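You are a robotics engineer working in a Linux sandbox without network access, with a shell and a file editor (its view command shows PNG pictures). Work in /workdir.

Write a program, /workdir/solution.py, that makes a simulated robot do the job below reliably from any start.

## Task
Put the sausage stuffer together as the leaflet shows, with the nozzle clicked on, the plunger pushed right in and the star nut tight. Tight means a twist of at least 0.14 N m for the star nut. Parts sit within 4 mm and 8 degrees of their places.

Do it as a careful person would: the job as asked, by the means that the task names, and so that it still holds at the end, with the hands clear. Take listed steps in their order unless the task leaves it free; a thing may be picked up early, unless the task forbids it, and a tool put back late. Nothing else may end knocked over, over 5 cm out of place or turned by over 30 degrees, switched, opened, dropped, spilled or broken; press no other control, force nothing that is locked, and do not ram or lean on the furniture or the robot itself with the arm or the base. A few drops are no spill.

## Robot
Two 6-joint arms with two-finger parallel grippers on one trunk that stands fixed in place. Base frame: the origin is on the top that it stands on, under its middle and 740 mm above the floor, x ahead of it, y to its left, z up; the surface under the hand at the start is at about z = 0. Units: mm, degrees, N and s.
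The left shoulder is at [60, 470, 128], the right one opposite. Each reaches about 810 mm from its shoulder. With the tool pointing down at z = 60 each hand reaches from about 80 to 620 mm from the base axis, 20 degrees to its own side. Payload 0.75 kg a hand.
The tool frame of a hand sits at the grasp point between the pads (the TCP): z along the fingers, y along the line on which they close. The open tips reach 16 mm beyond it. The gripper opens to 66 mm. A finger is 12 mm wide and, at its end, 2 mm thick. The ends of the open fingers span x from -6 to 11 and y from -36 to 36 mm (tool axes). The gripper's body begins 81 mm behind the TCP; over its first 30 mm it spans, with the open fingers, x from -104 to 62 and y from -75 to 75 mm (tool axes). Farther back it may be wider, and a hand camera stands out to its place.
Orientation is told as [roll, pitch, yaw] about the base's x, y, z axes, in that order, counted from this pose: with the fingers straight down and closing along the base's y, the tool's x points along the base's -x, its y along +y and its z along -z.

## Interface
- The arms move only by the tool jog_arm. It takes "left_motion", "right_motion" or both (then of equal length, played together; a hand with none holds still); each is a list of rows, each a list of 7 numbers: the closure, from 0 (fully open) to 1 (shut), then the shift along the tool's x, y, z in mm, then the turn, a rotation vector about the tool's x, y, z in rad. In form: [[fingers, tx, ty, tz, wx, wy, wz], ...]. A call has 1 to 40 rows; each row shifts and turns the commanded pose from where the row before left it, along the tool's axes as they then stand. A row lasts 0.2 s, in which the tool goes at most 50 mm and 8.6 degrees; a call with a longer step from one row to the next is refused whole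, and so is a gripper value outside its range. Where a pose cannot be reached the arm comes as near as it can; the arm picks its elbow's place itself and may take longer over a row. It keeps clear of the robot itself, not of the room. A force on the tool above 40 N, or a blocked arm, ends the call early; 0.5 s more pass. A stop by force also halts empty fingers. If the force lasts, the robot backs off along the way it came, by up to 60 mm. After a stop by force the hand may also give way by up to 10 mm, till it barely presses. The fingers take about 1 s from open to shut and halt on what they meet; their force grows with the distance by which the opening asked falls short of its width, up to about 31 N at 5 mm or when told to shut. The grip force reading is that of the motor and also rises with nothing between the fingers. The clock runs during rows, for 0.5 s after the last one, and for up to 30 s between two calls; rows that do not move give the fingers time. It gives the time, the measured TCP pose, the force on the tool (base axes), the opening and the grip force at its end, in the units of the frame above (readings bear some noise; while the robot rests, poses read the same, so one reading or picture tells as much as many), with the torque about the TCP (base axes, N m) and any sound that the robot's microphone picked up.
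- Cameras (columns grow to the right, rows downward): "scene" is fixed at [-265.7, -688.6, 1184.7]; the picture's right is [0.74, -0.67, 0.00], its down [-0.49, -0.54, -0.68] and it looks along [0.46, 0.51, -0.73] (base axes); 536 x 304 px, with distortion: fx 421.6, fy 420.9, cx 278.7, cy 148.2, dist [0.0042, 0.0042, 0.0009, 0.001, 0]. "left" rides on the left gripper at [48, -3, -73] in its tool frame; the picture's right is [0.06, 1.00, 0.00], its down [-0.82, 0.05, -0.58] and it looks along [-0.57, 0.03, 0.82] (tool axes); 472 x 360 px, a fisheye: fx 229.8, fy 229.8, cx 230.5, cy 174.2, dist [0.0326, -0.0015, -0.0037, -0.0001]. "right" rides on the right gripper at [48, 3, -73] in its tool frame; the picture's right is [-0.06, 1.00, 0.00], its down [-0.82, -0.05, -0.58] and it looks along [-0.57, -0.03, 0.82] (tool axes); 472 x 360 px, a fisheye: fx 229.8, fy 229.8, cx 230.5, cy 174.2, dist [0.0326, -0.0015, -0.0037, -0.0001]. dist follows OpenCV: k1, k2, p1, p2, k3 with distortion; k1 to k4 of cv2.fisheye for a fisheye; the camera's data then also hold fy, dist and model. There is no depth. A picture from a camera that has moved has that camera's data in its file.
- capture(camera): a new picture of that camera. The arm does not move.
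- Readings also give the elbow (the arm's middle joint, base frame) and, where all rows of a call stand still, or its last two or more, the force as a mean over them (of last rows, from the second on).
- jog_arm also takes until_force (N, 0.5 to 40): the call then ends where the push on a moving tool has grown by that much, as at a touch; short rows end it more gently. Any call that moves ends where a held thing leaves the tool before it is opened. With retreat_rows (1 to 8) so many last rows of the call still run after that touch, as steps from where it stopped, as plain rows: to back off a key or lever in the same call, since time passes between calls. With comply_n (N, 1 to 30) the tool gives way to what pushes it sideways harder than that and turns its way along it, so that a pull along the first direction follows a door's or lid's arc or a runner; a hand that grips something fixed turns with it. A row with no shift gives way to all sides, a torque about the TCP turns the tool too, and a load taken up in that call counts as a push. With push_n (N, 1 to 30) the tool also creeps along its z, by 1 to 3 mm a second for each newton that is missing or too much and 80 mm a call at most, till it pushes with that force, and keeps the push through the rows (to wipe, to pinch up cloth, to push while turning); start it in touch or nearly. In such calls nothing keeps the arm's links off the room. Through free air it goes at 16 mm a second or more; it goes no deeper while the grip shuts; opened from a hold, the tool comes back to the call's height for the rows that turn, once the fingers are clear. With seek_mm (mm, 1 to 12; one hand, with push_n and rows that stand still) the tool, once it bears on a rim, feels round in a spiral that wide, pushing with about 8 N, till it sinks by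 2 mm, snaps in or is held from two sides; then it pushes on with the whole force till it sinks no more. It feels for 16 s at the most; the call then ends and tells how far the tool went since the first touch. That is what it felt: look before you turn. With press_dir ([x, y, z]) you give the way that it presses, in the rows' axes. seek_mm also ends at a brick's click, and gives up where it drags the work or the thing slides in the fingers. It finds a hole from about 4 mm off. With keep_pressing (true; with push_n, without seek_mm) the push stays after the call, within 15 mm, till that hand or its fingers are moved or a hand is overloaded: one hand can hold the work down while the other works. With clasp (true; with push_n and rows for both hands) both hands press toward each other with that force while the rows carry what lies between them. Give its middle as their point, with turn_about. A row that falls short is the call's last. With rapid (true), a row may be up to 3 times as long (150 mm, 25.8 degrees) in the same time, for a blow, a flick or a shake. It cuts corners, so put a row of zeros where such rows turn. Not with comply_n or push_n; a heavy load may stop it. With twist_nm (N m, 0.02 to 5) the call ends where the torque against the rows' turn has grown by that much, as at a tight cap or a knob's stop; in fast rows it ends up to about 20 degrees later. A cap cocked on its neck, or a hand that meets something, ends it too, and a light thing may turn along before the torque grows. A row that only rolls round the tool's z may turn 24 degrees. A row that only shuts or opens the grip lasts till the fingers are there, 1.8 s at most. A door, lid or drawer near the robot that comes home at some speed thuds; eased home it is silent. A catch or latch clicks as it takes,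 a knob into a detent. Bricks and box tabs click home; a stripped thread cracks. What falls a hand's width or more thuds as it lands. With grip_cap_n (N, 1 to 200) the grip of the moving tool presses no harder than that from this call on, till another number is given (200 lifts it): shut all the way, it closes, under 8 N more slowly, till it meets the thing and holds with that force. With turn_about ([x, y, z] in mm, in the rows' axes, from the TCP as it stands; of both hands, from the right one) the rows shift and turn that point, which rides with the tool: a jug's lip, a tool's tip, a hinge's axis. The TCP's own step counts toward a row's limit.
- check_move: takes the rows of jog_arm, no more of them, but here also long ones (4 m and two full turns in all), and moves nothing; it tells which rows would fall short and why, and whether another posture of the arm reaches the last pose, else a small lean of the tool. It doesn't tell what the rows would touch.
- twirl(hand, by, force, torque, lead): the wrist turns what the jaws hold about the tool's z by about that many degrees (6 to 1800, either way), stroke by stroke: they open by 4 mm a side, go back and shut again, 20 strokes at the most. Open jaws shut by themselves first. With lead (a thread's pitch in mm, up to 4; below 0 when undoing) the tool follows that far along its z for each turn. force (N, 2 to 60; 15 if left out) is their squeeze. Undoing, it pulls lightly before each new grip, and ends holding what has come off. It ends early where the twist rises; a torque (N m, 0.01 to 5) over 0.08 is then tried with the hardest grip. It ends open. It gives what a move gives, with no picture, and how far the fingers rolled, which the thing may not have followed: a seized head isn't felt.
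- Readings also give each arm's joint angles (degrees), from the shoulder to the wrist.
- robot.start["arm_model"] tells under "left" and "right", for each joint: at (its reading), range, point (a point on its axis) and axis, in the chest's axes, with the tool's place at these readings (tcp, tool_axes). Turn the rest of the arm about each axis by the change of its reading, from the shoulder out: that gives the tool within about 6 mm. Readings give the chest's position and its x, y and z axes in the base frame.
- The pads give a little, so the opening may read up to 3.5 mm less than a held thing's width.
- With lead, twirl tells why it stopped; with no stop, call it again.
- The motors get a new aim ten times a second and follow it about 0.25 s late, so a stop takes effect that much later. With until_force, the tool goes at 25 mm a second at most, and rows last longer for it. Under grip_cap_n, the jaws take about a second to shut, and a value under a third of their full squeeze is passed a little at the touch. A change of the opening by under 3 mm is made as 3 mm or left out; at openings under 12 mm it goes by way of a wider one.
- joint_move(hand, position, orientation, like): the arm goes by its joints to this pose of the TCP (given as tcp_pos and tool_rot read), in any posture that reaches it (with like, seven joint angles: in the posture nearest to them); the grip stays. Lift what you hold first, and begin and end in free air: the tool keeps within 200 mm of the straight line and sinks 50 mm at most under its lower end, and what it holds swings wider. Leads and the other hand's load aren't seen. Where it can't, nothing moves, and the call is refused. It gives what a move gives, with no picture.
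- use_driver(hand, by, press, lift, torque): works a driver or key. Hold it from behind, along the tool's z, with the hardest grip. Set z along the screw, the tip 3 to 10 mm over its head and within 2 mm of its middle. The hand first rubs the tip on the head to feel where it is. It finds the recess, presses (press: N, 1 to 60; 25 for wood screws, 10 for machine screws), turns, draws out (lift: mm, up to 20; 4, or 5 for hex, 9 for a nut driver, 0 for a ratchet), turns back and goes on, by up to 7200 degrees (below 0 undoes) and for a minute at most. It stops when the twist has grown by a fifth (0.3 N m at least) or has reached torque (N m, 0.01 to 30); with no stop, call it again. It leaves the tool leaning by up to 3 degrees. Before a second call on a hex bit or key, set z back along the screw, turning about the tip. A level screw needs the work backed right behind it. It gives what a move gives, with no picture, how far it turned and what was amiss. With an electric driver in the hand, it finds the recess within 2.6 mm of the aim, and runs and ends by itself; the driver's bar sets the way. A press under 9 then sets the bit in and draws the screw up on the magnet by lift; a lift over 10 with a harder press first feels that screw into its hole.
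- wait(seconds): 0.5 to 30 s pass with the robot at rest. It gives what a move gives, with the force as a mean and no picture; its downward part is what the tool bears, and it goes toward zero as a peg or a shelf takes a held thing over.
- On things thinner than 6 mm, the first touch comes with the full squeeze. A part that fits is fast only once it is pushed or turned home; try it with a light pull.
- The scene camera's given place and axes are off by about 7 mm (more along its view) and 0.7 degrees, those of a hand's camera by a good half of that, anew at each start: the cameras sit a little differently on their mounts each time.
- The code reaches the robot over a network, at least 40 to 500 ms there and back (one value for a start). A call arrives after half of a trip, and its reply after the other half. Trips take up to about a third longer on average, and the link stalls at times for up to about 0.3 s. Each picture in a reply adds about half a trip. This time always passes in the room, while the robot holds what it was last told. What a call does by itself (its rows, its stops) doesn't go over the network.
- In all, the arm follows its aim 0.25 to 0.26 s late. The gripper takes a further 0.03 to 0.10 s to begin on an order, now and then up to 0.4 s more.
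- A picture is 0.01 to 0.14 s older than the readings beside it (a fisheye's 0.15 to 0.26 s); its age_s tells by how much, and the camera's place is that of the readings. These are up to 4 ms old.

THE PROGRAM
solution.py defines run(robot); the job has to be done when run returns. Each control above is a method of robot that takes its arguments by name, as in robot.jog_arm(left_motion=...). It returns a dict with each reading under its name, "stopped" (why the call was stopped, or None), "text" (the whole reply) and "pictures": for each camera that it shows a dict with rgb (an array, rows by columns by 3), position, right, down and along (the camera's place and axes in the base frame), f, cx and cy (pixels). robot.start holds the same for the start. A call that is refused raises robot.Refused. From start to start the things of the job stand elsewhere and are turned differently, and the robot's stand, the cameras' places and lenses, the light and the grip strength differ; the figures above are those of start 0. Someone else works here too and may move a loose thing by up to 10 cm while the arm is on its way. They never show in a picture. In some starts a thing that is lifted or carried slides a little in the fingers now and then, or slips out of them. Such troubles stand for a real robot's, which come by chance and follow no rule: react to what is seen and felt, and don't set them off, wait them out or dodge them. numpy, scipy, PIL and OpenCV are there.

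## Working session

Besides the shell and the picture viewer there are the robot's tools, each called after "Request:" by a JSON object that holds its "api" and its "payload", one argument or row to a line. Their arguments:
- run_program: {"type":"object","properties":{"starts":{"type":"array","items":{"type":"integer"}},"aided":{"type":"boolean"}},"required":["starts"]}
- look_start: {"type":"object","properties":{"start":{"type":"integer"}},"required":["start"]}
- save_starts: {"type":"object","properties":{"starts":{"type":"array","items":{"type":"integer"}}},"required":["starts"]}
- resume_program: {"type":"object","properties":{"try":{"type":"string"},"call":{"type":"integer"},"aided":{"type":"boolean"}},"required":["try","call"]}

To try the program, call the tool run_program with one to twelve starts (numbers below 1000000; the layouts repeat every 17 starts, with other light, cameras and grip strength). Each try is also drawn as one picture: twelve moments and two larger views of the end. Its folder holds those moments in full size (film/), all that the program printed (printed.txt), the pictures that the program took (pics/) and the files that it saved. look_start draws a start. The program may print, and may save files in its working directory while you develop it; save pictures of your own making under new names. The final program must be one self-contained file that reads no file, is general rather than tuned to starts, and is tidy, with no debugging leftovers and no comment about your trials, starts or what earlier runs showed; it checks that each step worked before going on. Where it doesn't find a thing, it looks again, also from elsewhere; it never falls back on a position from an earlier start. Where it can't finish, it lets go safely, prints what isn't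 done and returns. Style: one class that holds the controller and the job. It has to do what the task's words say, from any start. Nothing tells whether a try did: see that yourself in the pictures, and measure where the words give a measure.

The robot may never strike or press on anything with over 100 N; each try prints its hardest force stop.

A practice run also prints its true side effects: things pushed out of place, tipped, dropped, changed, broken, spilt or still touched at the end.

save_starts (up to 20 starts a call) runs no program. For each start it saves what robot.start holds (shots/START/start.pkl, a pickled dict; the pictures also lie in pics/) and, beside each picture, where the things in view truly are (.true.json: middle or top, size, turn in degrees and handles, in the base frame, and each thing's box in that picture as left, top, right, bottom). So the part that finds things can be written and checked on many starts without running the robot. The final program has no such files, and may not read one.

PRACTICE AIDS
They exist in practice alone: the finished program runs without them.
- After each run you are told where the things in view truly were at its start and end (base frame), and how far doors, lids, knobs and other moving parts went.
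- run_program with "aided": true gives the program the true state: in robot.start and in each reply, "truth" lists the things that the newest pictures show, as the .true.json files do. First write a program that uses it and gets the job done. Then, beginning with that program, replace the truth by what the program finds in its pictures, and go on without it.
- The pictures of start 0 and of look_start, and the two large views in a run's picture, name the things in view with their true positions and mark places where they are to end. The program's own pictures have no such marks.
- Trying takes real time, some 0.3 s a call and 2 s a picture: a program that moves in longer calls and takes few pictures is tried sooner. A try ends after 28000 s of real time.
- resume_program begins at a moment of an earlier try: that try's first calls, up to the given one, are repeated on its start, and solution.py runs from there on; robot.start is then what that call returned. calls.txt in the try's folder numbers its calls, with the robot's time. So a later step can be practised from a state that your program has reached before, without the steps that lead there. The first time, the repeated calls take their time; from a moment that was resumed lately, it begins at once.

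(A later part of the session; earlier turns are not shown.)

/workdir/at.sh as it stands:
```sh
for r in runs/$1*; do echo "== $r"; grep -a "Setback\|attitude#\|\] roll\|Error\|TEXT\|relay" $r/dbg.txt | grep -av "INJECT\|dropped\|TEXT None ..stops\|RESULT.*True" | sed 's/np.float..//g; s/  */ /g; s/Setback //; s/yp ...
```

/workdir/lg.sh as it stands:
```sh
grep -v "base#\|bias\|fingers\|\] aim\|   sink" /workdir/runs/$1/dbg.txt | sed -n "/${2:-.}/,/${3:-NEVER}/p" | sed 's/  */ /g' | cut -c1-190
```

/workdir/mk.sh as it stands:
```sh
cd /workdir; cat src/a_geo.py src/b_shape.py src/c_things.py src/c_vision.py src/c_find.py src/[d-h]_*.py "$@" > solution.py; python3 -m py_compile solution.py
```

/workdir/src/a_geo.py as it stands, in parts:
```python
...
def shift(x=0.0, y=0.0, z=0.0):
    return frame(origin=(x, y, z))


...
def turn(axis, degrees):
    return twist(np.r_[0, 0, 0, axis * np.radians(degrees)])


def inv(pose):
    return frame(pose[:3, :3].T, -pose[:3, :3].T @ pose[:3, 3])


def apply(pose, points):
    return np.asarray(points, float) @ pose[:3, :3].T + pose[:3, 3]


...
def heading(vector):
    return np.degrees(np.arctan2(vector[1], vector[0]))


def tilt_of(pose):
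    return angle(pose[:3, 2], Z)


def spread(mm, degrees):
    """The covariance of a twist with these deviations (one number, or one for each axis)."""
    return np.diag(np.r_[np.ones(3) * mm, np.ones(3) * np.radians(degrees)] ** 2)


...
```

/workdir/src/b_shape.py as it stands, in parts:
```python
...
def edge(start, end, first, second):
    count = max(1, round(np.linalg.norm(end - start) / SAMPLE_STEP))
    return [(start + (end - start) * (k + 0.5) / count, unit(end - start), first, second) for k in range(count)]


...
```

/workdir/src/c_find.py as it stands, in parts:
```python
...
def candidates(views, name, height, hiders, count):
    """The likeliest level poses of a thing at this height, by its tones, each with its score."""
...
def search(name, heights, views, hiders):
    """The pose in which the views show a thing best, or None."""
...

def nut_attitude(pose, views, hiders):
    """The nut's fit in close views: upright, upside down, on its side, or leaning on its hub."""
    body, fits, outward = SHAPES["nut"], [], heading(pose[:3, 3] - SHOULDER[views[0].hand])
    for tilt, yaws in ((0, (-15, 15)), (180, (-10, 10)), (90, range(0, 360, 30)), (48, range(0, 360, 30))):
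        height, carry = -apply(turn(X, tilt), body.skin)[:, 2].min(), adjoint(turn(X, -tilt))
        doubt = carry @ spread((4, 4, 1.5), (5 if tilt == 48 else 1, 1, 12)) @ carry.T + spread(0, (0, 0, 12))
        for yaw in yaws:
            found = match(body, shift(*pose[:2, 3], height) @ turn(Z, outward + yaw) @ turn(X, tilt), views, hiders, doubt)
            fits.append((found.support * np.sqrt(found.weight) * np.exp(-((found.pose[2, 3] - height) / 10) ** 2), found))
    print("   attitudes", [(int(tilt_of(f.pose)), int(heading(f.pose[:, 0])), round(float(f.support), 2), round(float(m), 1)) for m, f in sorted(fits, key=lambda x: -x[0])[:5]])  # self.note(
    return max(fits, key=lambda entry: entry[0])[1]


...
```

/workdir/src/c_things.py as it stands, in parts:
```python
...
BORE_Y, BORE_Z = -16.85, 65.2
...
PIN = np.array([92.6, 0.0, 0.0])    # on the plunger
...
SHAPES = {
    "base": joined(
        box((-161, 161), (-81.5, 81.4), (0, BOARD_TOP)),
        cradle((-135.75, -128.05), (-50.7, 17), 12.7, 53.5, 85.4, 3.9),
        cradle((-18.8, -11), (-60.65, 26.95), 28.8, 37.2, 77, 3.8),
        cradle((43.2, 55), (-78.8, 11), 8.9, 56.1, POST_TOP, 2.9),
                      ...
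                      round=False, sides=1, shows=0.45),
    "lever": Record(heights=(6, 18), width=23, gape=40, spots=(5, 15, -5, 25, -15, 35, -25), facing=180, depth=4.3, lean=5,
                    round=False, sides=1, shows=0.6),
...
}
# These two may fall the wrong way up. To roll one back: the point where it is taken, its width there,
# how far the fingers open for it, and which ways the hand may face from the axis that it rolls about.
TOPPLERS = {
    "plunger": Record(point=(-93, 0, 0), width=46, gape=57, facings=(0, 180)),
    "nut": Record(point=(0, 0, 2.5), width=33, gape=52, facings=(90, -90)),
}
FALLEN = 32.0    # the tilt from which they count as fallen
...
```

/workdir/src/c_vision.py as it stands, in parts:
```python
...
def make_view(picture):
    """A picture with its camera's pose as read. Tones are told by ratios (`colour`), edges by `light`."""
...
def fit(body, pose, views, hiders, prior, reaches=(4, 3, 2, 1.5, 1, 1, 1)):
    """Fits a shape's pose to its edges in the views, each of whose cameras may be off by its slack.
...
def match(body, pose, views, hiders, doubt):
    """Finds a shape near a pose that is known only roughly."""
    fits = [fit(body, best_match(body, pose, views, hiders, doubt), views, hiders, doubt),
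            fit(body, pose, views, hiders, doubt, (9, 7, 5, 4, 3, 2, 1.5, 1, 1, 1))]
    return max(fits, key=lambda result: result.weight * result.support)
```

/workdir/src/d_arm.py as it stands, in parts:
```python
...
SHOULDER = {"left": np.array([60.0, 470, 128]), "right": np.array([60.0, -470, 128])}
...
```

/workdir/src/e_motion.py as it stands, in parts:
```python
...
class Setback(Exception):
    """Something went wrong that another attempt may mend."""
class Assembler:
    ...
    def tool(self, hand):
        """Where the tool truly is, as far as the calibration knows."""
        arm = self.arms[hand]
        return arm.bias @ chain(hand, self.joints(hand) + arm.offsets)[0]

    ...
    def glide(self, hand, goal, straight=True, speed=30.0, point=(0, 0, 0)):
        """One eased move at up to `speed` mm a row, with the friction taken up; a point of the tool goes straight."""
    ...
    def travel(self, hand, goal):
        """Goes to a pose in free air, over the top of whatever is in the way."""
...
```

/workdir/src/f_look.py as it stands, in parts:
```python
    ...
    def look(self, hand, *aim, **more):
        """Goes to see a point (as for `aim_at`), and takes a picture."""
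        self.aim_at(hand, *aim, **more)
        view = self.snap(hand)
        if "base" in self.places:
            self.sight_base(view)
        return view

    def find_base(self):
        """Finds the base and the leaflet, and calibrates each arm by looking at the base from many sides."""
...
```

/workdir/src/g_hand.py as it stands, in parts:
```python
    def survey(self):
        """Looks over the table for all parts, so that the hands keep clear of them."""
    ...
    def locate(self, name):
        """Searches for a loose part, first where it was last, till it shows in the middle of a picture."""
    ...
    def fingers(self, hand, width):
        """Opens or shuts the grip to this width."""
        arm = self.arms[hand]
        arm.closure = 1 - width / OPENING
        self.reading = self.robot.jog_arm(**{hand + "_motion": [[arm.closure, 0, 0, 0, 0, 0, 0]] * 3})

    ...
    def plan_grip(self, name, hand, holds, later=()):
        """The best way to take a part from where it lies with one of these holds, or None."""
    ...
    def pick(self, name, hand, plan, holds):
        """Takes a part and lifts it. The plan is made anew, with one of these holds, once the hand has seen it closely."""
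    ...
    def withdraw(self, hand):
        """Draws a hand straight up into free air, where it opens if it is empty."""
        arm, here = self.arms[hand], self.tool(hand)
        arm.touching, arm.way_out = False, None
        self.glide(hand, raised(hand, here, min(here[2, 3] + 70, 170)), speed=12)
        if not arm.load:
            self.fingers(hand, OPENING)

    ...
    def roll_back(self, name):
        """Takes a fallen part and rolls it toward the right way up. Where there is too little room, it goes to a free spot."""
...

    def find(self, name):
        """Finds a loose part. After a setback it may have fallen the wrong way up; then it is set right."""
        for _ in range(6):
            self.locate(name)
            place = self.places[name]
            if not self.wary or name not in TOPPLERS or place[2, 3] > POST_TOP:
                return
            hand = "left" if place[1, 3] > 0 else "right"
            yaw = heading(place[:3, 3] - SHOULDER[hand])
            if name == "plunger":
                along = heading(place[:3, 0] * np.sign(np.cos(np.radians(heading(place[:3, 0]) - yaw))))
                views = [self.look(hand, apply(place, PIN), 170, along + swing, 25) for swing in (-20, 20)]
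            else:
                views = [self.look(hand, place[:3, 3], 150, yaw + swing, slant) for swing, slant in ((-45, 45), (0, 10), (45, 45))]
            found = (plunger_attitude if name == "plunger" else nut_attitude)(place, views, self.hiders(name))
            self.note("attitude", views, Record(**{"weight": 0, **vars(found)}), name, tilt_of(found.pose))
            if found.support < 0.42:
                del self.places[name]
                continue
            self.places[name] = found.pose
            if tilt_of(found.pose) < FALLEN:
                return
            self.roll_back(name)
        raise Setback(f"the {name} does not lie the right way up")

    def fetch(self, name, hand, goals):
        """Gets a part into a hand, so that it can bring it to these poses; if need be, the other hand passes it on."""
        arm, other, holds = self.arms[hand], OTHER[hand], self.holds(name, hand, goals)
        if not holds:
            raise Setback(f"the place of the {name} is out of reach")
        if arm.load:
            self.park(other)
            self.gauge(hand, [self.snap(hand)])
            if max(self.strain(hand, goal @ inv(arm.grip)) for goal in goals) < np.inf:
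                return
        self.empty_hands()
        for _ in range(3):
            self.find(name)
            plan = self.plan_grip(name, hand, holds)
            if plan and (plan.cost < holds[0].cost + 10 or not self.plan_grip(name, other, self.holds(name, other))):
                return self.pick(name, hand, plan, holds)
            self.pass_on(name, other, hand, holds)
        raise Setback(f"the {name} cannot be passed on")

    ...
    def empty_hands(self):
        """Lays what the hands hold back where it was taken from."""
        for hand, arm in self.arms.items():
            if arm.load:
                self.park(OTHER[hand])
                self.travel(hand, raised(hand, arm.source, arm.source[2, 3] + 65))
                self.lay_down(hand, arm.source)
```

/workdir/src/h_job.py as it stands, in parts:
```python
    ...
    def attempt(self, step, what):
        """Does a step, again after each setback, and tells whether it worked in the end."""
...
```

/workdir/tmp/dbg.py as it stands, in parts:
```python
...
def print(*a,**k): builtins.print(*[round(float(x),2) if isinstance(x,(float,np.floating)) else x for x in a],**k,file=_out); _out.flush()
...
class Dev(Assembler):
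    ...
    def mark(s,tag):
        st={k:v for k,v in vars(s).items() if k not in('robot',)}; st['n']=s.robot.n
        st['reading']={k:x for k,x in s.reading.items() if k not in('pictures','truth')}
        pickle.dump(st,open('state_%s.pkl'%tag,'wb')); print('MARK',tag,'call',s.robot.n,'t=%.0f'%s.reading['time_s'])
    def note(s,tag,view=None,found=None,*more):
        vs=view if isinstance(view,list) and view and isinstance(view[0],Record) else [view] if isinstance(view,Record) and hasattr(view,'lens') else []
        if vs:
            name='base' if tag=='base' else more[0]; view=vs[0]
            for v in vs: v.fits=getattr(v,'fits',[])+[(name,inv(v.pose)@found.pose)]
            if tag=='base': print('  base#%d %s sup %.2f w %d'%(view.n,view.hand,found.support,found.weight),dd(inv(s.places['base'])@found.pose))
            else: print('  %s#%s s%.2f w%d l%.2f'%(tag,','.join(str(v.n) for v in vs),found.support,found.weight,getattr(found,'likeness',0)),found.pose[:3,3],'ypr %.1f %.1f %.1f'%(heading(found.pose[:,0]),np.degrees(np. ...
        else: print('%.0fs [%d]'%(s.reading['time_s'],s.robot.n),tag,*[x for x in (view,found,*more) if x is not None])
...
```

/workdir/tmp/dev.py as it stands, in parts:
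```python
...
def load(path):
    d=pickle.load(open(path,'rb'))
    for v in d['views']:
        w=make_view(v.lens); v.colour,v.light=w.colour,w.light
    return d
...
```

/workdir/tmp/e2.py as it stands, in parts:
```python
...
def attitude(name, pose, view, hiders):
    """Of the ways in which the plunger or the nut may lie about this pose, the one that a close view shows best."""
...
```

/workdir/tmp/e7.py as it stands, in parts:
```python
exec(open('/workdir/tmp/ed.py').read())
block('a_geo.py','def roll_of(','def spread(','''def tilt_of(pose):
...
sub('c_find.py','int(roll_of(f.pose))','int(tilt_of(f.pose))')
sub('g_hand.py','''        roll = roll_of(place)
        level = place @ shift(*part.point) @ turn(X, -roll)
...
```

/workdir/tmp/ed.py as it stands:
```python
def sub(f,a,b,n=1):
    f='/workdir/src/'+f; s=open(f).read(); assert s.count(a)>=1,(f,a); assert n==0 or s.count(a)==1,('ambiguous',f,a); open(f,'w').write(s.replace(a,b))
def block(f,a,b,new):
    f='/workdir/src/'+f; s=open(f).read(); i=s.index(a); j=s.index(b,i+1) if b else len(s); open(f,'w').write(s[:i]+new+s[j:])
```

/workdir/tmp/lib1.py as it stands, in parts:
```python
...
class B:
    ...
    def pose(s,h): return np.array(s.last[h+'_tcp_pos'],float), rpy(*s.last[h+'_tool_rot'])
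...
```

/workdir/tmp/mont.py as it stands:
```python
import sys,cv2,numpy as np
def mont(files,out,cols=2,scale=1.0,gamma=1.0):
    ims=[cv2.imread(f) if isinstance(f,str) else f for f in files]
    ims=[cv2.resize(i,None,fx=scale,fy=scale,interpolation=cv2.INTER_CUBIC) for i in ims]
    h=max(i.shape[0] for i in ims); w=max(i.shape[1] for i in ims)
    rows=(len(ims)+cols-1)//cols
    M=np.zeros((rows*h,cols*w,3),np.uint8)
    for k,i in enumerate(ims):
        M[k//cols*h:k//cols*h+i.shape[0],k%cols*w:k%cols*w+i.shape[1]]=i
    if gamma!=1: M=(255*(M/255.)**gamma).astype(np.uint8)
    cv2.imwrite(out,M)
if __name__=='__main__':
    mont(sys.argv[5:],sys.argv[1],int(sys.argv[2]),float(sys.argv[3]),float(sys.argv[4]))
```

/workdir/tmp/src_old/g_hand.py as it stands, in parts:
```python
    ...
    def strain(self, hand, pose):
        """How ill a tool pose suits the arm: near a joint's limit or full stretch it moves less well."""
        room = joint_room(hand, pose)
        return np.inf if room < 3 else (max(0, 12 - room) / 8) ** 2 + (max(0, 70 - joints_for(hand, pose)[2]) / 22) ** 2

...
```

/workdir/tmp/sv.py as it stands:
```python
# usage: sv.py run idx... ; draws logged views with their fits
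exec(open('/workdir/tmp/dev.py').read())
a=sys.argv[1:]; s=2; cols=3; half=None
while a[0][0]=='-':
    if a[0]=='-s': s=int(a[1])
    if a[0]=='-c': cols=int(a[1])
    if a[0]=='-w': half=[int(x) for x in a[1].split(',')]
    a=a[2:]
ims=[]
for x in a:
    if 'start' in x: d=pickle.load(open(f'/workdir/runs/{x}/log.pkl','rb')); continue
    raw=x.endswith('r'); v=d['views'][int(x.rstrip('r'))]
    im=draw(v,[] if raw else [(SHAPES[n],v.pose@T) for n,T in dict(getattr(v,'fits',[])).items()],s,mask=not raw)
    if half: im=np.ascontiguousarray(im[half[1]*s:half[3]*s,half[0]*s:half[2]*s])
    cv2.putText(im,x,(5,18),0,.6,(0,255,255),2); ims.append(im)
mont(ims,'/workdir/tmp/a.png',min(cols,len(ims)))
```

View /workdir/tmp/a.png

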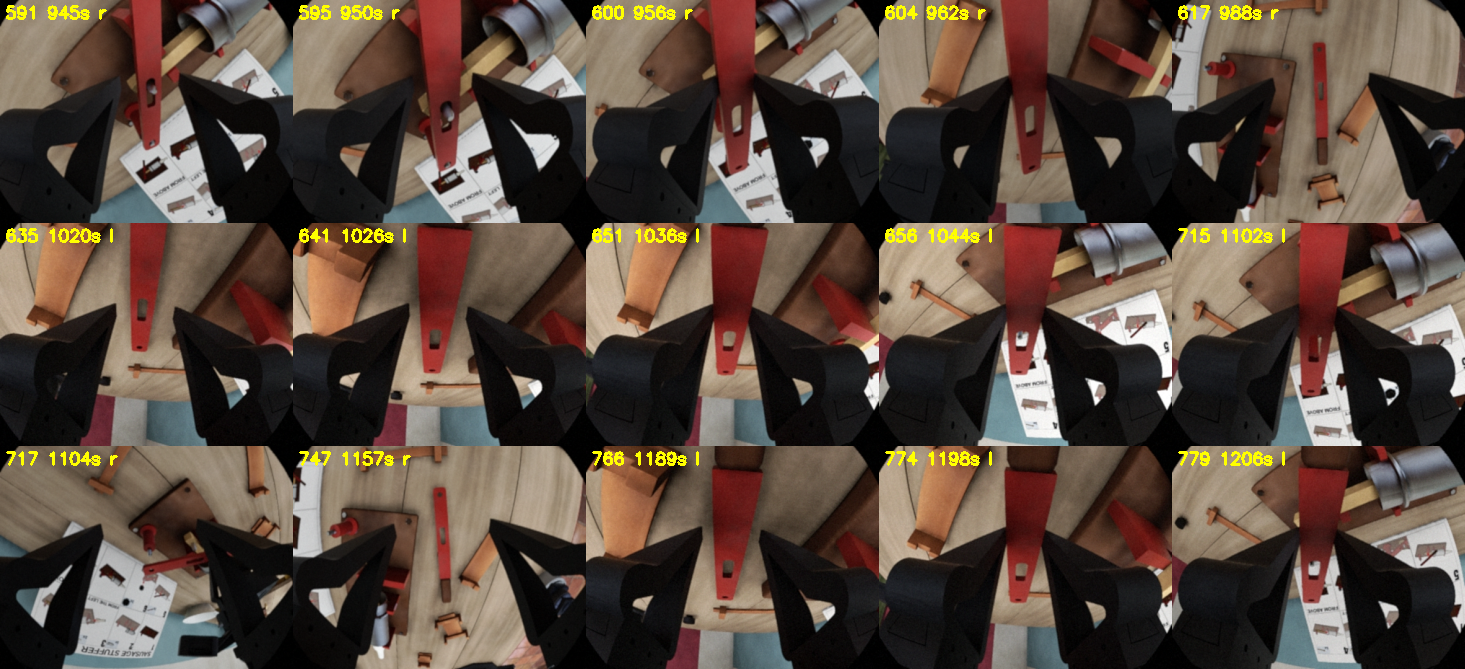

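```bash
cd /workdir && python3 - <<'EOF'
exec(open('tmp/ed.py').read())
# lever attitude
sub('c_find.py','''def nut_attitude(pose, views, hiders):''','''def lever_attitude(pose, views, hiders):
    """The lever's fit in close views from both sides: it may lean on its rest, or stand on its edge."""
    level, doubt = shift(*pose[:3, 3]) @ turn(Z, heading(pose[:, 0])), spread((5, 4, 5), (8, 2, 2))
    fits = [match(SHAPES["lever"], level @ turn(X, roll), views, hiders, doubt) for roll in (0, 25, -25, 55, -55, 85, -85)]
    print("   attitudes", [(int(np.degrees(np.arctan2(f.pose[2, 1], f.pose[2, 2]))), int(f.pose[2, 3]), round(float(f.support), 2), int(f.weight)) for f in fits])  # self.note(
    return max(fits, key=lambda found: found.support)


def nut_attitude(pose, views, hiders):''')
sub('c_things.py','''# These two may fall''','''# These may fall''')
sub('c_things.py','''    "nut": Record(point=(0, 0, 2.5)''','''    "lever": Record(point=(40, 0, 0), width=6, gape=32, facings=(0, 180)),
    "nut": Record(point=(0, 0, 2.5)''')
sub('c_things.py','''spots=(5, 15, -5, 25, -15, 35, -25), facing=180''','''spots=(5, 15, -5, 25, -15, 35, -25, 50), facing=180''')
block('g_hand.py','    def find(self, name):','    def fetch(self, name','''    def attitude(self, name):
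        """Looks at a lying part closely from several sides, and gives its fit."""
        place, hiders = self.places[name], self.hiders(name)
        middle, hand = place[:3, 3], "left" if place[1, 3] > 0 else "right"
        outward = middle - SHOULDER[hand]
        along = heading(place[:3, 0] * np.sign(place[:3, 0] @ outward))
        if name == "plunger":
            views = [self.look(hand, apply(place, PIN), 170, along + swing, 25) for swing in (-20, 20)]
        elif name == "lever":
            views = [self.look(hand, middle, 210, along + swing, 45) for swing in (-50, 50)]
        else:
            views = [self.look(hand, middle, 150, heading(outward) + swing, slant) for swing, slant in ((-45, 45), (0, 10), (45, 45))]
        found = {"plunger": plunger_attitude, "lever": lever_attitude, "nut": nut_attitude}[name](place, views, hiders)
        self.note("attitude", views, Record(**{"weight": 0, **vars(found)}), name, tilt_of(found.pose))
        return found

    def find(self, name):
        """Finds a loose part. The lever may lean, and after a setback any part may have fallen over; then it is set right."""
        for _ in range(6):
            self.locate(name)
            if not (name == "lever" or self.wary and name in TOPPLERS) or self.places[name][2, 3] > BORE_Z:
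                return
            found = self.attitude(name)
            if found.support < 0.42:
                del self.places[name]
                continue
            self.places[name] = found.pose
            if tilt_of(found.pose) < FALLEN:
                return
            self.roll_back(name)
        raise Setback(f"the {name} does not lie the right way up")

''')
EOF
cat > tmp/xd.py <<'EOF'
def script(a):
    """lever attitudes: as it lies, then after drops on the rest"""
    def truth(name):
        r=a.robot.capture(camera='scene')
        t=[t for t in r['truth'] if 'lever' in t['name']]
        print('Setback TRUTH',[(t['centre'],t['yaw'],t['tilt']) for t in t if t['name'].endswith(name)]); return t
    if 'leaflet' not in a.places:
        a.find_base(); a.survey(); a.mark('survey')
    name='lever'; hand='right'
    for k in range(3):
        first=[True]
        def step():
            a.empty_hands(); truth(name); a.find(name); ts=truth(name)
            holds=a.holds(name,hand); plan=a.plan_grip(name,hand,holds)
            if not plan: raise Setback('no grip')
            if not first: return
            a.pick(name,hand,plan,holds); truth(name)
            first.pop(); print('Setback INJECT drop',name)
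            rest=[t for t in ts if 'rest' in t['name']]
            arm=a.arms[hand]; now=a.tool(hand)@arm.grip
            if rest:
                R=shift(*rest[0]['centre'][:2],0)@turn(Z,rest[0]['yaw'])
                if R[:3,0]@now[:3,0]<0: R=R@turn(Z,180)
                side=(1,-1,1)[k]
                goal=R@shift(0,side*(30+2*k),32)@turn(X,-side*35)@inv(arm.grip)
                if a.strain(hand,goal)<np.inf: a.travel(hand,shift(z=40)@goal); a.glide(hand,goal,speed=12)
                else: print('Setback unreachable')
            a.fingers(hand,50); a.withdraw(hand); a.fingers(hand,0)
            raise Setback('dropped')
        ok=a.attempt(step,name); print('Setback RESULT',name,ok); a.mark('d%d'%k)
        if not ok: break
    a.attempt(a.finish,'finish')
EOF
sh mk.sh tmp/dbg.py tmp/xd.py
```

```text
(no output)
```

Request:
{"api": "run_program", "payload": {
  "starts": [60,43,50,55],
  "aided": true
}}

```text
start 60: the program ran to its end; ended at 416 s after 249 calls; force stops 0; side effects: none; picture: runs/047_start60/film.png
truly, at the start (base frame, mm): stuffer barrel middle [285.0, 239.0, 42.0], turned 5.0 degrees; plunger middle [244.0, -76.0, 33.0], turned -96.0 degrees; stuffer lever middle [491.0, -247.0, 18.0], turned 20.0 degrees; sausage nozzle middle [459.0, 365.0, 30.0], turned -113.0 degrees; star nut middle [473.0, 284.0, 11.0], turned -106.0 degrees; plunger rest middle [244.0, -68.0, 14.0], turned -96.0 degrees; barrel rest middle [281.0, 241.0, 15.0], turned -85.0 degrees; nozzle rest middle [459.0, 360.0, 13.0], turned -93.0 degrees; lever rest middle [467.0, -280.0, 8.0], turned -169.0 degrees; leaflet middle [682.0, 111.0, 133.0], turned -86.0 degrees
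truly, at the end (base frame, mm): stuffer barrel middle [285.0, 239.0, 42.0], turned 5.0 degrees; plunger middle [244.0, -76.0, 33.0], turned -96.0 degrees; stuffer lever middle [454.0, -236.0, 6.0], turned 6.0 degrees; sausage nozzle middle [459.0, 365.0, 30.0], turned -113.0 degrees; star nut middle [473.0, 284.0, 11.0], turned -106.0 degrees; nozzle rest middle [459.0, 360.0, 13.0], turned -93.0 degrees; barrel rest middle [281.0, 241.0, 15.0], turned -85.0 degrees; lever rest middle [464.0, -276.0, 8.0], turned -173.0 degrees

start 43: the program ran to its end; ended at 1190 s after 588 calls; force stops 0; side effects: none; picture: runs/047_start43/film.png
truly, at the start (base frame, mm): stuffer barrel middle [285.0, 239.0, 42.0], turned 5.0 degrees; plunger middle [244.0, -76.0, 33.0], turned -96.0 degrees; stuffer lever middle [491.0, -247.0, 18.0], turned 20.0 degrees; sausage nozzle middle [459.0, 365.0, 30.0], turned -113.0 degrees; star nut middle [473.0, 284.0, 11.0], turned -106.0 degrees; plunger rest middle [244.0, -68.0, 14.0], turned -96.0 degrees; barrel rest middle [281.0, 241.0, 15.0], turned -85.0 degrees; nozzle rest middle [459.0, 360.0, 13.0], turned -93.0 degrees; lever rest middle [467.0, -280.0, 8.0], turned -169.0 degrees; leaflet middle [682.0, 111.0, 133.0], turned -86.0 degrees
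truly, at the end (base frame, mm): stuffer barrel middle [285.0, 239.0, 42.0], turned 5.0 degrees; plunger middle [244.0, -76.0, 33.0], turned -96.0 degrees; stuffer lever middle [456.0, -234.0, 12.0], turned 7.0 degrees; star nut middle [473.0, 284.0, 11.0], turned -106.0 degrees; nozzle rest middle [459.0, 360.0, 13.0], turned -93.0 degrees; barrel rest middle [281.0, 241.0, 15.0], turned -85.0 degrees; lever rest middle [464.0, -270.0, 8.0], turned -175.0 degrees

start 50: the program ran to its end; ended at 948 s after 434 calls; force stops 0; side effects: none; picture: runs/047_start50/film.png
truly, at the start (base frame, mm): stuffer barrel middle [198.0, 203.0, 42.0], turned 23.0 degrees; plunger middle [241.0, -41.0, 33.0], turned -67.0 degrees; stuffer lever middle [462.0, -177.0, 15.0], turned 37.0 degrees; sausage nozzle middle [298.0, 368.0, 30.0], turned -146.0 degrees; star nut middle [444.0, 368.0, 11.0], turned 71.0 degrees; nozzle rest middle [295.0, 363.0, 13.0], turned -126.0 degrees; barrel rest middle [194.0, 203.0, 15.0], turned -67.0 degrees; lever rest middle [472.0, -216.0, 8.0], turned 171.0 degrees
truly, at the end (base frame, mm): stuffer barrel middle [198.0, 203.0, 42.0], turned 23.0 degrees; plunger middle [241.0, -41.0, 33.0], turned -67.0 degrees; stuffer lever middle [478.0, -185.0, 12.0], turned -6.0 degrees; sausage nozzle middle [298.0, 368.0, 30.0], turned -146.0 degrees; star nut middle [444.0, 368.0, 11.0], turned 71.0 degrees; nozzle rest middle [295.0, 363.0, 13.0], turned -126.0 degrees; barrel rest middle [194.0, 203.0, 15.0], turned -67.0 degrees; lever rest middle [472.0, -221.0, 8.0], turned 172.0 degrees

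start 55: the program ran to its end; ended at 1632 s after 632 calls; force stops 0; side effects: none; picture: runs/047_start55/film.png
truly, at the start (base frame, mm): stuffer barrel middle [100.0, 159.0, 42.0], turned 22.0 degrees; plunger middle [123.0, -172.0, 33.0], turned -117.0 degrees; stuffer lever middle [394.0, -205.0, 6.0], turned -175.0 degrees; sausage nozzle middle [195.0, 370.0, 30.0], turned -108.0 degrees; star nut middle [376.0, 300.0, 11.0], turned 18.0 degrees; leaflet middle [608.0, 157.0, 133.0], turned -90.0 degrees; nozzle rest middle [195.0, 364.0, 13.0], turned -88.0 degrees; meat basin middle [580.0, 580.0, 36.0], turned -90.0 degrees; lever rest middle [380.0, -290.0, 8.0], turned 180.0 degrees; barrel rest middle [96.0, 159.0, 15.0], turned -68.0 degrees
truly, at the end (base frame, mm): stuffer barrel middle [100.0, 159.0, 42.0], turned 22.0 degrees; plunger middle [123.0, -172.0, 33.0], turned -117.0 degrees; stuffer lever middle [374.0, -247.0, 12.0], turned 180.0 degrees; sausage nozzle middle [195.0, 370.0, 30.0], turned -108.0 degrees; star nut middle [376.0, 300.0, 11.0], turned 18.0 degrees; nozzle rest middle [195.0, 364.0, 13.0], turned -88.0 degrees; lever rest middle [379.0, -285.0, 8.0], turned -178.0 degrees; meat basin middle [580.0, 580.0, 36.0], turned -90.0 degrees; plunger rest middle [126.0, -165.0, 14.0], turned -117.0 degrees; barrel rest middle [96.0, 159.0, 15.0], turned -68.0 degrees; leaflet middle [608.0, 157.0, 133.0], turned -90.0 degrees
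```

```bash
cd /workdir && for r in 60 43 50 55; do echo == $r; grep -a "Setback\|attitudes\|\] roll\|Error\|TEXT\|shut" runs/047_start$r/dbg.txt | grep -av "INJECT\|dropped\|RESULT.*True" | sed 's/np.float..//g; s/  */ /g; s/Setback //; s/TRUTH \[(\[.*, \([0-9]*\).0\], [-0-9.]*,/T z\1/; s/[(),]//g; s/0\./ ./g; s/  */ /g' | uniq | cut -c1-125 | head -17; done
```

```text
== 60
T z18 23]
 attitudes [-23 18 .82 381 -7 17 .59 275 -23 18 .82 380 50 9 .43 194 -47 14 .65 292 49 9 .47 210 -44 11 .71 317]
T z18 23]
182s [102] shut 23.5 32.7 [- .4 -3.3 1.8 .2 - .5 .2]
T z65 24]
T z21 2]
 attitudes [0 21 .68 305 0 21 .68 305 0 21 .68 305 41 13 .45 193 -61 12 .63 255 118 12 .62 253 -62 18 .6 208]
T z21 2]
 attitudes [0 21 .69 324 0 21 .69 324 0 21 .69 324 41 18 .5 227 -60 18 .6 262 119 13 .5 174 -60 12 .54 191]
T z21 2]
270s [160] shut 23.5 33.3 [ .5 - .7 .3 - .3 .1 .2]
T z75 1]
T z6 179]
 attitudes [0 6 .9 362 0 6 .9 362 0 6 .9 362 49 7 .54 196 -50 3 .61 186 134 0 .51 193 -51 2 .57 216]
T z6 179]
 attitudes [0 5 .86 398 0 5 .86 396 0 5 .87 399 41 5 .55 246 -58 0 .57 254 125 0 .5 223 -41 2 .54 241]
T z6 179]
== 43
T z18 23]
 attitudes [9 13 .22 108 33 8 .26 98 -25 5 .22 98 50 0 .21 79 -59 9 .23 81 97 13 .18 81 -85 11 .2 90]
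 attitudes [1 5 .85 409 1 5 .85 409 1 5 .84 408 31 1 .5 206 -55 0 .55 254 117 -3 .54 243 -63 -2 .48 221]
T z6 1]
219s [120] shut 23.4 33.0 [ .4 - .2 .7 .1 - .1 .2]
T z57 1]
T z21 2]
 attitudes [0 21 .69 337 0 21 .69 337 0 21 .69 337 64 8 .54 200 -38 20 .53 252 64 9 .52 187 -121 18 .51 242]
T z21 2]
 attitudes [0 21 .74 359 0 21 .74 358 0 21 .74 358 52 10 .54 247 -43 18 .52 246 124 17 .5 230 -55 16 .51 234]
T z21 2]
312s [184] shut 23.4 33.4 [ 1.1 -1.4 .9 - .2 - .1 - .1]
T z75 1]
T z6 1]
 attitudes [0 6 .77 351 0 6 .77 351 0 6 .77 351 21 4 .53 239 -40 4 .54 242 46 0 .47 204 -82 4 .48 212]
T z6 1]
 attitudes [0 6 .85 409 0 6 .85 409 0 6 .85 408 39 5 .5 231 -55 1 .52 238 136 0 .53 246 -55 1 .53 238]
== 50
T z15 5]
 attitudes [3 14 .77 360 0 11 .55 256 -11 13 .48 221 50 4 .6 262 -54 10 .52 233 111 4 .44 195 -70 11 .39 175]
T z15 5]
205s [99] shut 23.4 32.6 [ .4 . 1.4 - .3 - .2 .1]
T z62 5]
T z6 1]
 attitudes [0 3 .78 348 0 3 .78 347 0 3 .78 348 52 -5 .55 230 -37 6 .48 184 115 0 .57 194 -64 0 .57 194]
T z6 1]
 attitudes [0 4 .82 378 0 4 .81 378 0 3 .81 377 58 -4 .57 251 -60 -4 .55 197 126 -1 .43 195 -122 -5 .57 242]
T z6 1]
313s [154] shut 23.4 32.6 [ .5 .4 - .4 .2 .1 .1]
T z56 1]
unreachable
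T z6 1]
 attitudes [0 4 .83 324 0 5 .83 325 0 5 .83 325 53 -1 .56 213 0 5 .83 324 63 2 .52 194 -113 1 .51 189]
T z6 1]
 attitudes [0 4 .82 384 0 4 .83 385 0 4 .82 385 22 1 .52 237 -23 1 .5 233 92 7 .45 204 -56 0 .48 219]
== 55
T z6 1]
 attitudes [0 7 .82 366 0 7 .8 357 0 7 .79 352 55 2 .56 243 -45 -2 .63 260 55 0 .53 228 -85 9 .45 199]
T z6 1]
216s [95] shut 23.5 32.2 [- .2 . . . - . - .2]
T z63 1]
T z12 90]
while lever: the lever was not found
T z12 90]
 attitudes [-12 14 .53 230 9 9 .52 228 -16 17 .52 227 65 13 .6 203 -72 12 .59 249 89 12 .83 350 -89 12 .82 346]
515s [196] roll right 180 [-45 -40 -35 -30 -25 -20 -15 -10 -5 0 5 10 15 20 25 30 35 40 45]
515s [196] rolling 45 [-45 -40 -35 -30 -25 -20 -15 -10 -5 0 5 10 15 20 25 30 35 40 45] [ 344. -334.4 21.8]
554s [220] shut 5.4 31.8 [-2.5 -4.7 5.7 .3 1. .4]
 attitudes [0 7 .85 351 0 7 .85 351 0 7 .85 351 53 0 .62 250 -44 3 .56 224 66 1 .59 245 -42 2 .57 224]
T z6 179]
 attitudes [0 5 .83 362 1 5 .79 349 0 5 .82 360 41 0 .57 248 -22 3 .61 268 63 0 .52 223 -136 0 .56 244]
T z6 179]
661s [275] shut 23.5 32.4 [- .1 - .2 - .6 . - .4 .1]
```

```bash
cd /workdir && for r in 43 50 55; do echo == $r; grep -a "Setback\|attitude#\|\] roll\|Error\|TEXT\|shut\|located.*lever" runs/047_start$r/dbg.txt | grep -av "INJECT\|dropped\|RESULT.*True" | sed 's/np.float..//g; s/  */ /g; s/Setback //; s/TRUTH \[(\[.*, \([0-9]*\).0\], [-0-9.]*,/T z\1/; s/[(),]//g; s/0\./ ./g; s/  */ /g' | uniq | cut -c1-105 | tail -14; done; python3 tmp/sv.py -c 4 -s 1 047_start43 $(grep -a "located.*lever\|attitude#" runs/047_start43/dbg.txt | head -2 | sed 's/.*#//; s/ .*//; s/,/ /g')
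```

```text
== 43
T z12 90]
 located#110 s .69 w71 l .88 [ 477.8 -239.1 -6. ] ypr -171.0 -4.9 -43.1 lever
 located#112 s .63 w96 l .80 [ 458. -231.6 17.6] ypr -174.7 -2.7 46.0 lever
 located#116 s .70 w29 l .47 [431.8 268.2 2 .6] ypr 86.4 1.0 -32.7 lever
 located#118 s .64 w86 l .87 [ 456.1 -232.1 14.4] ypr -174.3 3.3 -45.9 lever
while lever: the lever was not found
T z12 90]
 located#124 s .60 w35 l .99 [ 458.2 -238.3 1 .7] ypr -177.0 3.2 -45.1 lever
 located#126 s .58 w107 l .70 [ 454.6 -232.4 11.7] ypr -172.2 2.6 42.8 lever
 located#130 s .60 w32 l .47 [431.7 269.4 16.9] ypr 85.3 .2 -33.6 lever
 located#132 s .60 w74 l .81 [ 457.5 -229. 15.8] ypr -173.9 .6 -1 .9 lever
 located#134 s .68 w95 l .82 [ 459.7 -232.2 13.9] ypr -174.7 -3.7 5 .0 lever
while lever: the lever was not found
RESULT lever False
== 50
 located#87 s .51 w77 l .34 [ 338.2 -564.4 25.5] ypr 179.3 -1.6 .2 lever
 located#89 s .50 w26 l .50 [234.9 .3 3.9] ypr -69.4 -1.9 1 .5 lever
 located#90 s .74 w73 l .84 [ 484.8 -199.2 .2] ypr 174.8 - .8 3 .8 lever
 located#91 s .71 w51 l .89 [ 268.2 -537.4 18.1] ypr -4.6 -2.8 13.0 lever
 located#92 s .57 w105 l .36 [ 252.1 -562.6 19.2] ypr .2 3.8 .1 lever
 attitude#9394 s .59 w218 l .00 [ 248.9 -563.2 -2. ] ypr - .2 - .2 -2 .7 lever 2 .73
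T z12 90]
while lever: no grip
T z12 90]
 located#95 s .59 w106 l .38 [ 247.1 -563. 6.6] ypr 179.4 - .8 -1.9 lever
 attitude#9697 s .53 w184 l .00 [ 248. -556.3 -3.7] ypr -179.9 1.5 -77.0 lever 77.05
942s [433] roll left 0 []
while lever: the lever has fallen out of reach
RESULT lever False
== 55
 located#137 s .77 w47 l .50 [ 109.1 -212.9 -1.4] ypr 59.5 3.5 32.3 lever
 located#139 s .53 w91 l .73 [ 376. -241.8 3.5] ypr 179.6 .2 41.8 lever
 located#140 s .71 w51 l .50 [ 118.7 -221.9 16.1] ypr 61.9 .2 1.0 lever
 located#141 s .52 w21 l .35 [ 382.6 -245.4 -1.3] ypr -179.3 2.7 -13.2 lever
 located#142 s .60 w70 l .50 [ 117.7 -218.1 11.3] ypr 63.6 -1.1 -1.3 lever
while lever: the lever was not found
T z12 90]
 located#143 s .60 w96 l .82 [ 378.8 -25 .3 1.4] ypr .6 2.8 4 .4 lever
 located#145 s .51 w84 l .44 [ 377.9 -237. 1 .6] ypr .7 - .5 9.0 lever
 located#146 s .77 w51 l .50 [ 115.8 -236.3 25. ] ypr 61.1 2.0 12.4 lever
 located#150 s .51 w21 l .42 [ 377.5 -281.4 1 .7] ypr 167.6 1.6 -27.1 lever
 located#151 s .53 w37 l .43 [ 452.4 -178.9 8.1] ypr -85.8 -2.7 -14.8 lever
while lever: the lever was not found
RESULT lever False
```

View /workdir/tmp/a.png

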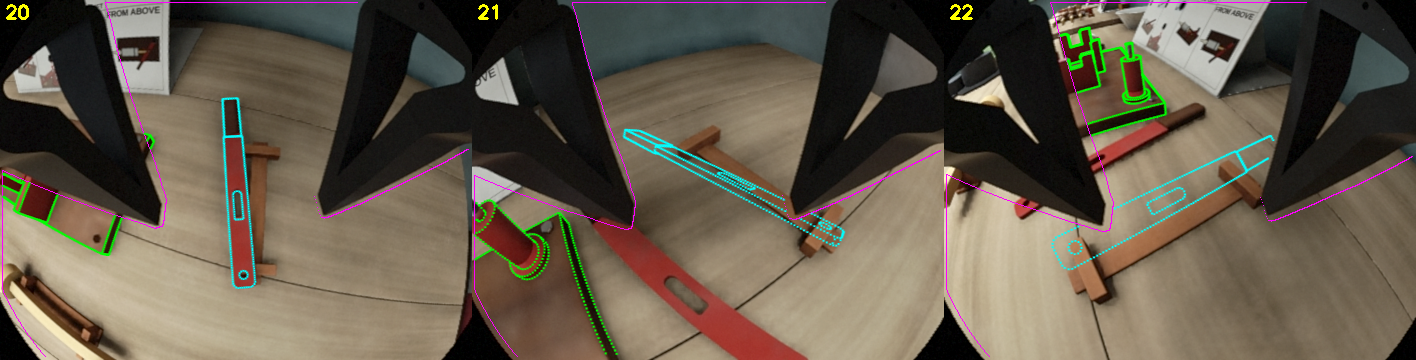

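```bash
cd /workdir && python3 - <<'EOF'
import glob,re,numpy as np
zs=[];L={}
for f in sorted(glob.glob('runs/0[234]*/dbg.txt')):
    last=None
    for l in open(f,errors='ignore'):
        m=re.search(r'spot#.*\s(\w+)\s*$',l)
        if m: last=m.group(1)
        m=re.search(r'shut ([\d.]+) [\d.]+ \[(.*)\]',l)
        if m: zs.append((float(m.group(2).split()[2]),float(m.group(1)),last,f[5:16]))
        m=re.search(r'located#\d+ s([\d.]+) w(\d+) l([\d.]+) .*lever',l)
        if m and '047' not in f and float(m.group(1))>.75 and int(m.group(2))>90: L.setdefault(f[5:16],[]).append(float(m.group(3)))
zs.sort(); print(len(zs),zs[:14])
print(sorted((min(v),k) for k,v in L.items())[:10],len(L))
EOF
cat > tmp/t2.py <<'EOF'
exec(open('/workdir/tmp/dev.py').read())
for run in ('046_start52','046_start54','046_start55','046_start60','047_start50','044_start45','044_start46','044_start48'):
    d=pickle.load(open(f'runs/{run}/log.pkl','rb'))
    n=[i for i,v in enumerate(d['views']) if 'leaflet' in v.places][0]
    vs=d['views'][n-14:n]
    for v in vs: w=make_view(v.lens); v.colour,v.light=w.colour,w.light
    hid=[(SHAPES['base'],d['places']['base'])]
    out=[]
    for sel in (vs,vs[::2],[vs[0],vs[1],vs[4],vs[7],vs[8],vs[11]],[vs[0],vs[4],vs[7],vs[11]]):
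        c=candidates(sel,'leaflet',0,hid,1); out.append((np.round(c[0][0][:2,3]).tolist(),int(heading(c[0][0][:,0])),round(float(c[0][1]),2)) if c else None)
    print(run,out)
EOF
python3 tmp/t2.py
```

```text
665 [(-125.9, 0.0, 'plunger', '028_start4/'), (-124.4, 0.0, 'plunger', '028_start4/'), (-113.0, 0.0, 'plunger', '028_start4/'), (-112.1, 0.0, 'plunger', '028_start4/'), (-111.7, 0.0, 'plunger', '028_start4/'), (-107.9, 0.0, 'plunger', '028_start4/'), (-5.2, 28.6, 'nut', '041_start47'), (-3.7, 23.5, 'lever', '027_start15'), (-3.5, 38.2, 'nozzle', '030_start4/'), (-2.5, 23.2, 'lever', '030_start8/'), (-2.5, 30.9, 'nut', '039_start44'), (-2.4, 0.0, 'lever', '039_start45'), (-2.3, 27.6, 'nut', '031_start12'), (-2.3, 30.8, 'nut', '043_start47')]
[(0.81, '027_start15'), (0.81, '030_start10'), (0.81, '034_start33'), (0.81, '039_start46'), (0.81, '046_start52'), (0.82, '024_start0/'), (0.82, '033_start29'), (0.82, '034_start21'), (0.82, '034_start24'), (0.82, '034_start26')] 40
046_start52 [([600.0, -15.0], -87, 0.73), ([600.0, -12.0], -87, 0.71), ([600.0, -15.0], -87, 0.7), ([600.0, 33.0], -90, 0.66)]
046_start54 [([573.0, 27.0], -81, 0.7), ([573.0, 33.0], -81, 0.68), ([573.0, 27.0], -81, 0.66), ([570.0, 42.0], -84, 0.62)]
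046_start55 [([513.0, 165.0], -90, 0.73), ([513.0, 165.0], -90, 0.71), ([513.0, 165.0], -90, 0.71), ([513.0, 165.0], -90, 0.62)]
046_start60 [([594.0, 120.0], -87, 0.69), ([594.0, 120.0], -87, 0.67), ([597.0, 117.0], -84, 0.68), ([597.0, 108.0], -84, 0.6)]
047_start50 [([606.0, 144.0], -90, 0.75), ([606.0, 150.0], -90, 0.72), ([606.0, 141.0], -90, 0.73), ([603.0, 144.0], -90, 0.66)]
044_start45 [([555.0, 60.0], -90, 0.75), ([555.0, 60.0], -90, 0.74), ([555.0, 57.0], -90, 0.73), ([555.0, 78.0], -93, 0.63)]
044_start46 [([546.0, 246.0], -81, 0.71), ([546.0, 249.0], -81, 0.69), ([543.0, 249.0], -81, 0.68), ([546.0, 243.0], -81, 0.54)]
044_start48 [([600.0, 126.0], -90, 0.73), ([600.0, 132.0], -90, 0.7), ([600.0, 117.0], -90, 0.69), ([600.0, 117.0], -93, 0.6)]
```

```bash
cd /workdir && sh lg.sh 046_start60 "MARK leverheld" "Setback" | grep -v "wig\|bring" | cut -c1-140 | tail -12 | head -12; python3 - <<'EOF'
import glob,re,numpy as np
rows=[]
for f in sorted(glob.glob('/workdir/runs/0[234]*/dbg.txt')):
    s=open(f,errors='ignore').read()
    if 'MARK leverheld' not in s: continue
    s=s.split('MARK leverheld',1)[1].split('MARK fit_lever')[0]
    for m in re.finditer(r'\] down \[(.*?)\]',s): rows.append((float(m.group(1).split()[2]),f[14:25],' '.join(m.group(1).split())))
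rows.sort(reverse=True); print(len(rows)); [print(r[1:]) for r in rows[:12]]
EOF
```

```text
 spot#149 s0.62 w75 l0.97 [496.8 -80.1 93.5] ypr -10.3 0.2 -0.3 nut
1330s [950] stroke 21 0.06 0.03 1.22 30.7
1347s [962] stroke 22 0.08 0.03 1.22 30.7
1364s [973] stroke 23 0.07 0.03 1.22 30.2
 spot#150 s0.65 w75 l0.98 [496.5 -80.7 93.1] ypr -19.0 -0.1 -0.6 nut
1384s [989] stroke 24 0.06 0.03 0.82 30.4
1402s [1002] stroke 25 0.27 0.03 0.82 31.0
1411s [1007] stroke 26 0.4 0.03 0.82 29.9
 part#151 s0.81 w61 l0.00 [497.4 -81.2 90.7] ypr -1.5 -1.1 0.5 nut [ 0.5 1. -1.5 -0.2 1.3 88.4]
MARK tighten_nut call 1012 t=1417
The stuffer is put together.
cpu 117.8 rss MB 456.45
49
('039_start44', '0.2 -0.7 15.6 0.1 -3. -0.1')
('031_start17', '0. -0.9 10.8 0.4 -2.9 -0.')
('031_start16', '0.8 -1. 9.5 -0.7 -1.1 -0.')
('030_start4/', '-1.5 0.5 9.4 1.2 -1.4 -0.2')
('046_start60', '1.1 -0.9 9.1 0.2 -0.7 -0.1')
('033_start32', '-0.4 0.6 8.3 1.6 -2.3 -0.2')
('027_start13', '-1.1 1.6 7.7 1.8 -0.4 0.2')
('031_start19', '-0.8 1.1 6.4 -1.7 0.2 0.3')
('030_start1/', '0.5 -2.2 3.2 -0.9 2. -0.8')
('039_start46', '-1.6 -1.3 3. -0.8 2.4 0.2')
('034_start24', '-1.7 -1.2 3. -1.2 2.6 -0.4')
('034_start28', '-0. -0.9 2.8 -0.6 2.3 -0.2')
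```

```bash
cd /workdir && for r in 046_start60 039_start44 033_start32; do echo == $r; grep -av "base#\|bias\|fingers\|\] aim" runs/$r*/dbg.txt | sed -n '/MARK leverheld/,/go down on the pin/p' | tail -14 | grep -v "gauge" | sed 's/  */ /g' | cut -c1-120 | tail -11; done
```

```text
== 046_start60
1330s [950] stroke 21 0.06 0.03 1.22 30.7
1347s [962] stroke 22 0.08 0.03 1.22 30.7
1364s [973] stroke 23 0.07 0.03 1.22 30.2
 spot#150 s0.65 w75 l0.98 [496.5 -80.7 93.1] ypr -19.0 -0.1 -0.6 nut
1384s [989] stroke 24 0.06 0.03 0.82 30.4
1402s [1002] stroke 25 0.27 0.03 0.82 31.0
1411s [1007] stroke 26 0.4 0.03 0.82 29.9
 part#151 s0.81 w61 l0.00 [497.4 -81.2 90.7] ypr -1.5 -1.1 0.5 nut [ 0.5 1. -1.5 -0.2 1.3 88.4]
MARK tighten_nut call 1012 t=1417
The stuffer is put together.
cpu 117.8 rss MB 456.45
== 039_start44
 spot#220 s0.43 w37 l1.00 [ 552. -112.1 12.3] ypr 7.0 1.9 0.6 nut
 spot#221 s0.32 w37 l1.00 [ 552.1 -111.5 12.3] ypr 7.1 2.2 0.1 nut
Setback while starting the nut: the nut has moved
 located#222 s0.59 w20 l0.99 [ 552.1 -110.3 10.1] ypr 4.3 0.0 -0.0 nut
1982s [1328] plan 1.43 [ -1.7 0. 13.1 0. 155. 0. ] [ -0.8 -1.5 13.1 -78.7 136.3 17.5]
 spot#223 s0.43 w29 l1.00 [ 552.7 -111.6 11. ] ypr 4.3 0.8 0.2 nut
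1990s [1333] replan 1.23 [ -1.7 0. 13.1 0. 155. 0. ] [ -0.8 -1.5 13.1 -78.7 136.3 17.5]
 spot#224 s0.41 w35 l1.00 [ 552.6 -112. 13.3] ypr 4.7 1.0 0.8 nut
Setback while starting the nut: the nut has moved
Not done: starting the nut, tightening the nut
cpu 228.97 rss MB 459.59
== 033_start32
1438s [769] stroke 23 0.03 0.01 2.68 30.3
 spot#130 s0.66 w78 l0.96 [ 387.6 -188. 94.3] ypr -9.4 0.6 -0.7 nut
1460s [782] stroke 24 0.05 0.01 1.59 31.1
1483s [795] stroke 25 0.16 0.01 1.59 30.3
1496s [802] stroke 26 0.36 0.01 1.59 30.7
 spot#131 s0.65 w72 l0.96 [ 387.5 -188. 93.7] ypr -0.2 0.1 0.1 nut
1506s [809] stroke 27 0.45 0.01 0.98 30.0
 part#132 s0.76 w49 l0.00 [ 386.9 -187.3 91.3] ypr -2.4 0.5 1.6 nut [-0.5 0.2 -1.4 1.6 1.1 88.2]
MARK tighten_nut call 814 t=1514
The stuffer is put together.
cpu 122.18 rss MB 460.68
```

```bash
cd /workdir && for r in 046_start60 039_start44 033_start32; do echo == $r; grep -av "base#\|bias\|fingers\|\] aim\|gauge" runs/$r*/dbg.txt | sed -n '/MARK leverheld/,$p' | sed '/go down on the pin/q' | sed 's/  */ /g' | cut -c1-100 | tail -8 | head -7; done
```

```text
== 046_start60
768s [543] wig 0 [-1.4 0.7 -7.1]
771s [547] on [-0.9 0.5 -3.4]
772s [548] sink [ 0.1 0.4 -1.4] 0.77 [1.1, -1.1, 0.5]
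773s [549] sink [ 0.6 0.7 -4.9] 0.64 [-3.2, 6.8, -2.4]
774s [550] sink [ 0.5 0.7 -6.3] 0.92 [3.8, -2.9, 1.1]
775s [551] sink [ 0.2 0.8 -7.6] 1.15 [-0.5, 0.0, -0.1]
777s [555] down [ 1.1 -0.9 9.1 0.2 -0.7 -0.1] [0.4, 0.8, -0.1]
== 039_start44
1559s [999] wig -2.5 [-0.3 1.1 -7.6]
1559s [999] wig 0 [-0.3 1.1 -7.6]
1562s [1003] on [-0.2 0.9 -6.6]
1563s [1004] sink [-0. -0.3 -0.2] 0.7 [-2.5, 4.9, -3.2]
1564s [1005] sink [-0. -0.4 -0.3] 0.97 [-1.4, 0.4, -1.7]
1565s [1006] sink [ 0.3 -0.4 -2. ] 1.12 [-2.1, 3.1, -0.7]
1568s [1010] down [ 0.2 -0.7 15.6 0.1 -3. -0.1] [-0.7, 3.3, -0.7]
== 033_start32
837s [470] wig -2.5 [-0.5 -1. -7.4]
837s [470] wig 0 [-0.5 -1. -7.4]
840s [474] on [-0.6 -1.1 -8. ]
843s [475] sink [ 0.5 0.8 -1.4] 0.71 [-1.5, -0.4, 0.0]
844s [476] sink [ 0. 0.1 -6.2] 0.51 [-1.9, -2.6, -3.1]
845s [477] sink [ 0.3 0.1 -6.9] 0.92 [0.3, 0.6, 0.5]
849s [481] down [-0.4 0.6 8.3 1.6 -2.3 -0.2] [-0.4, -0.3, -0.1]
```

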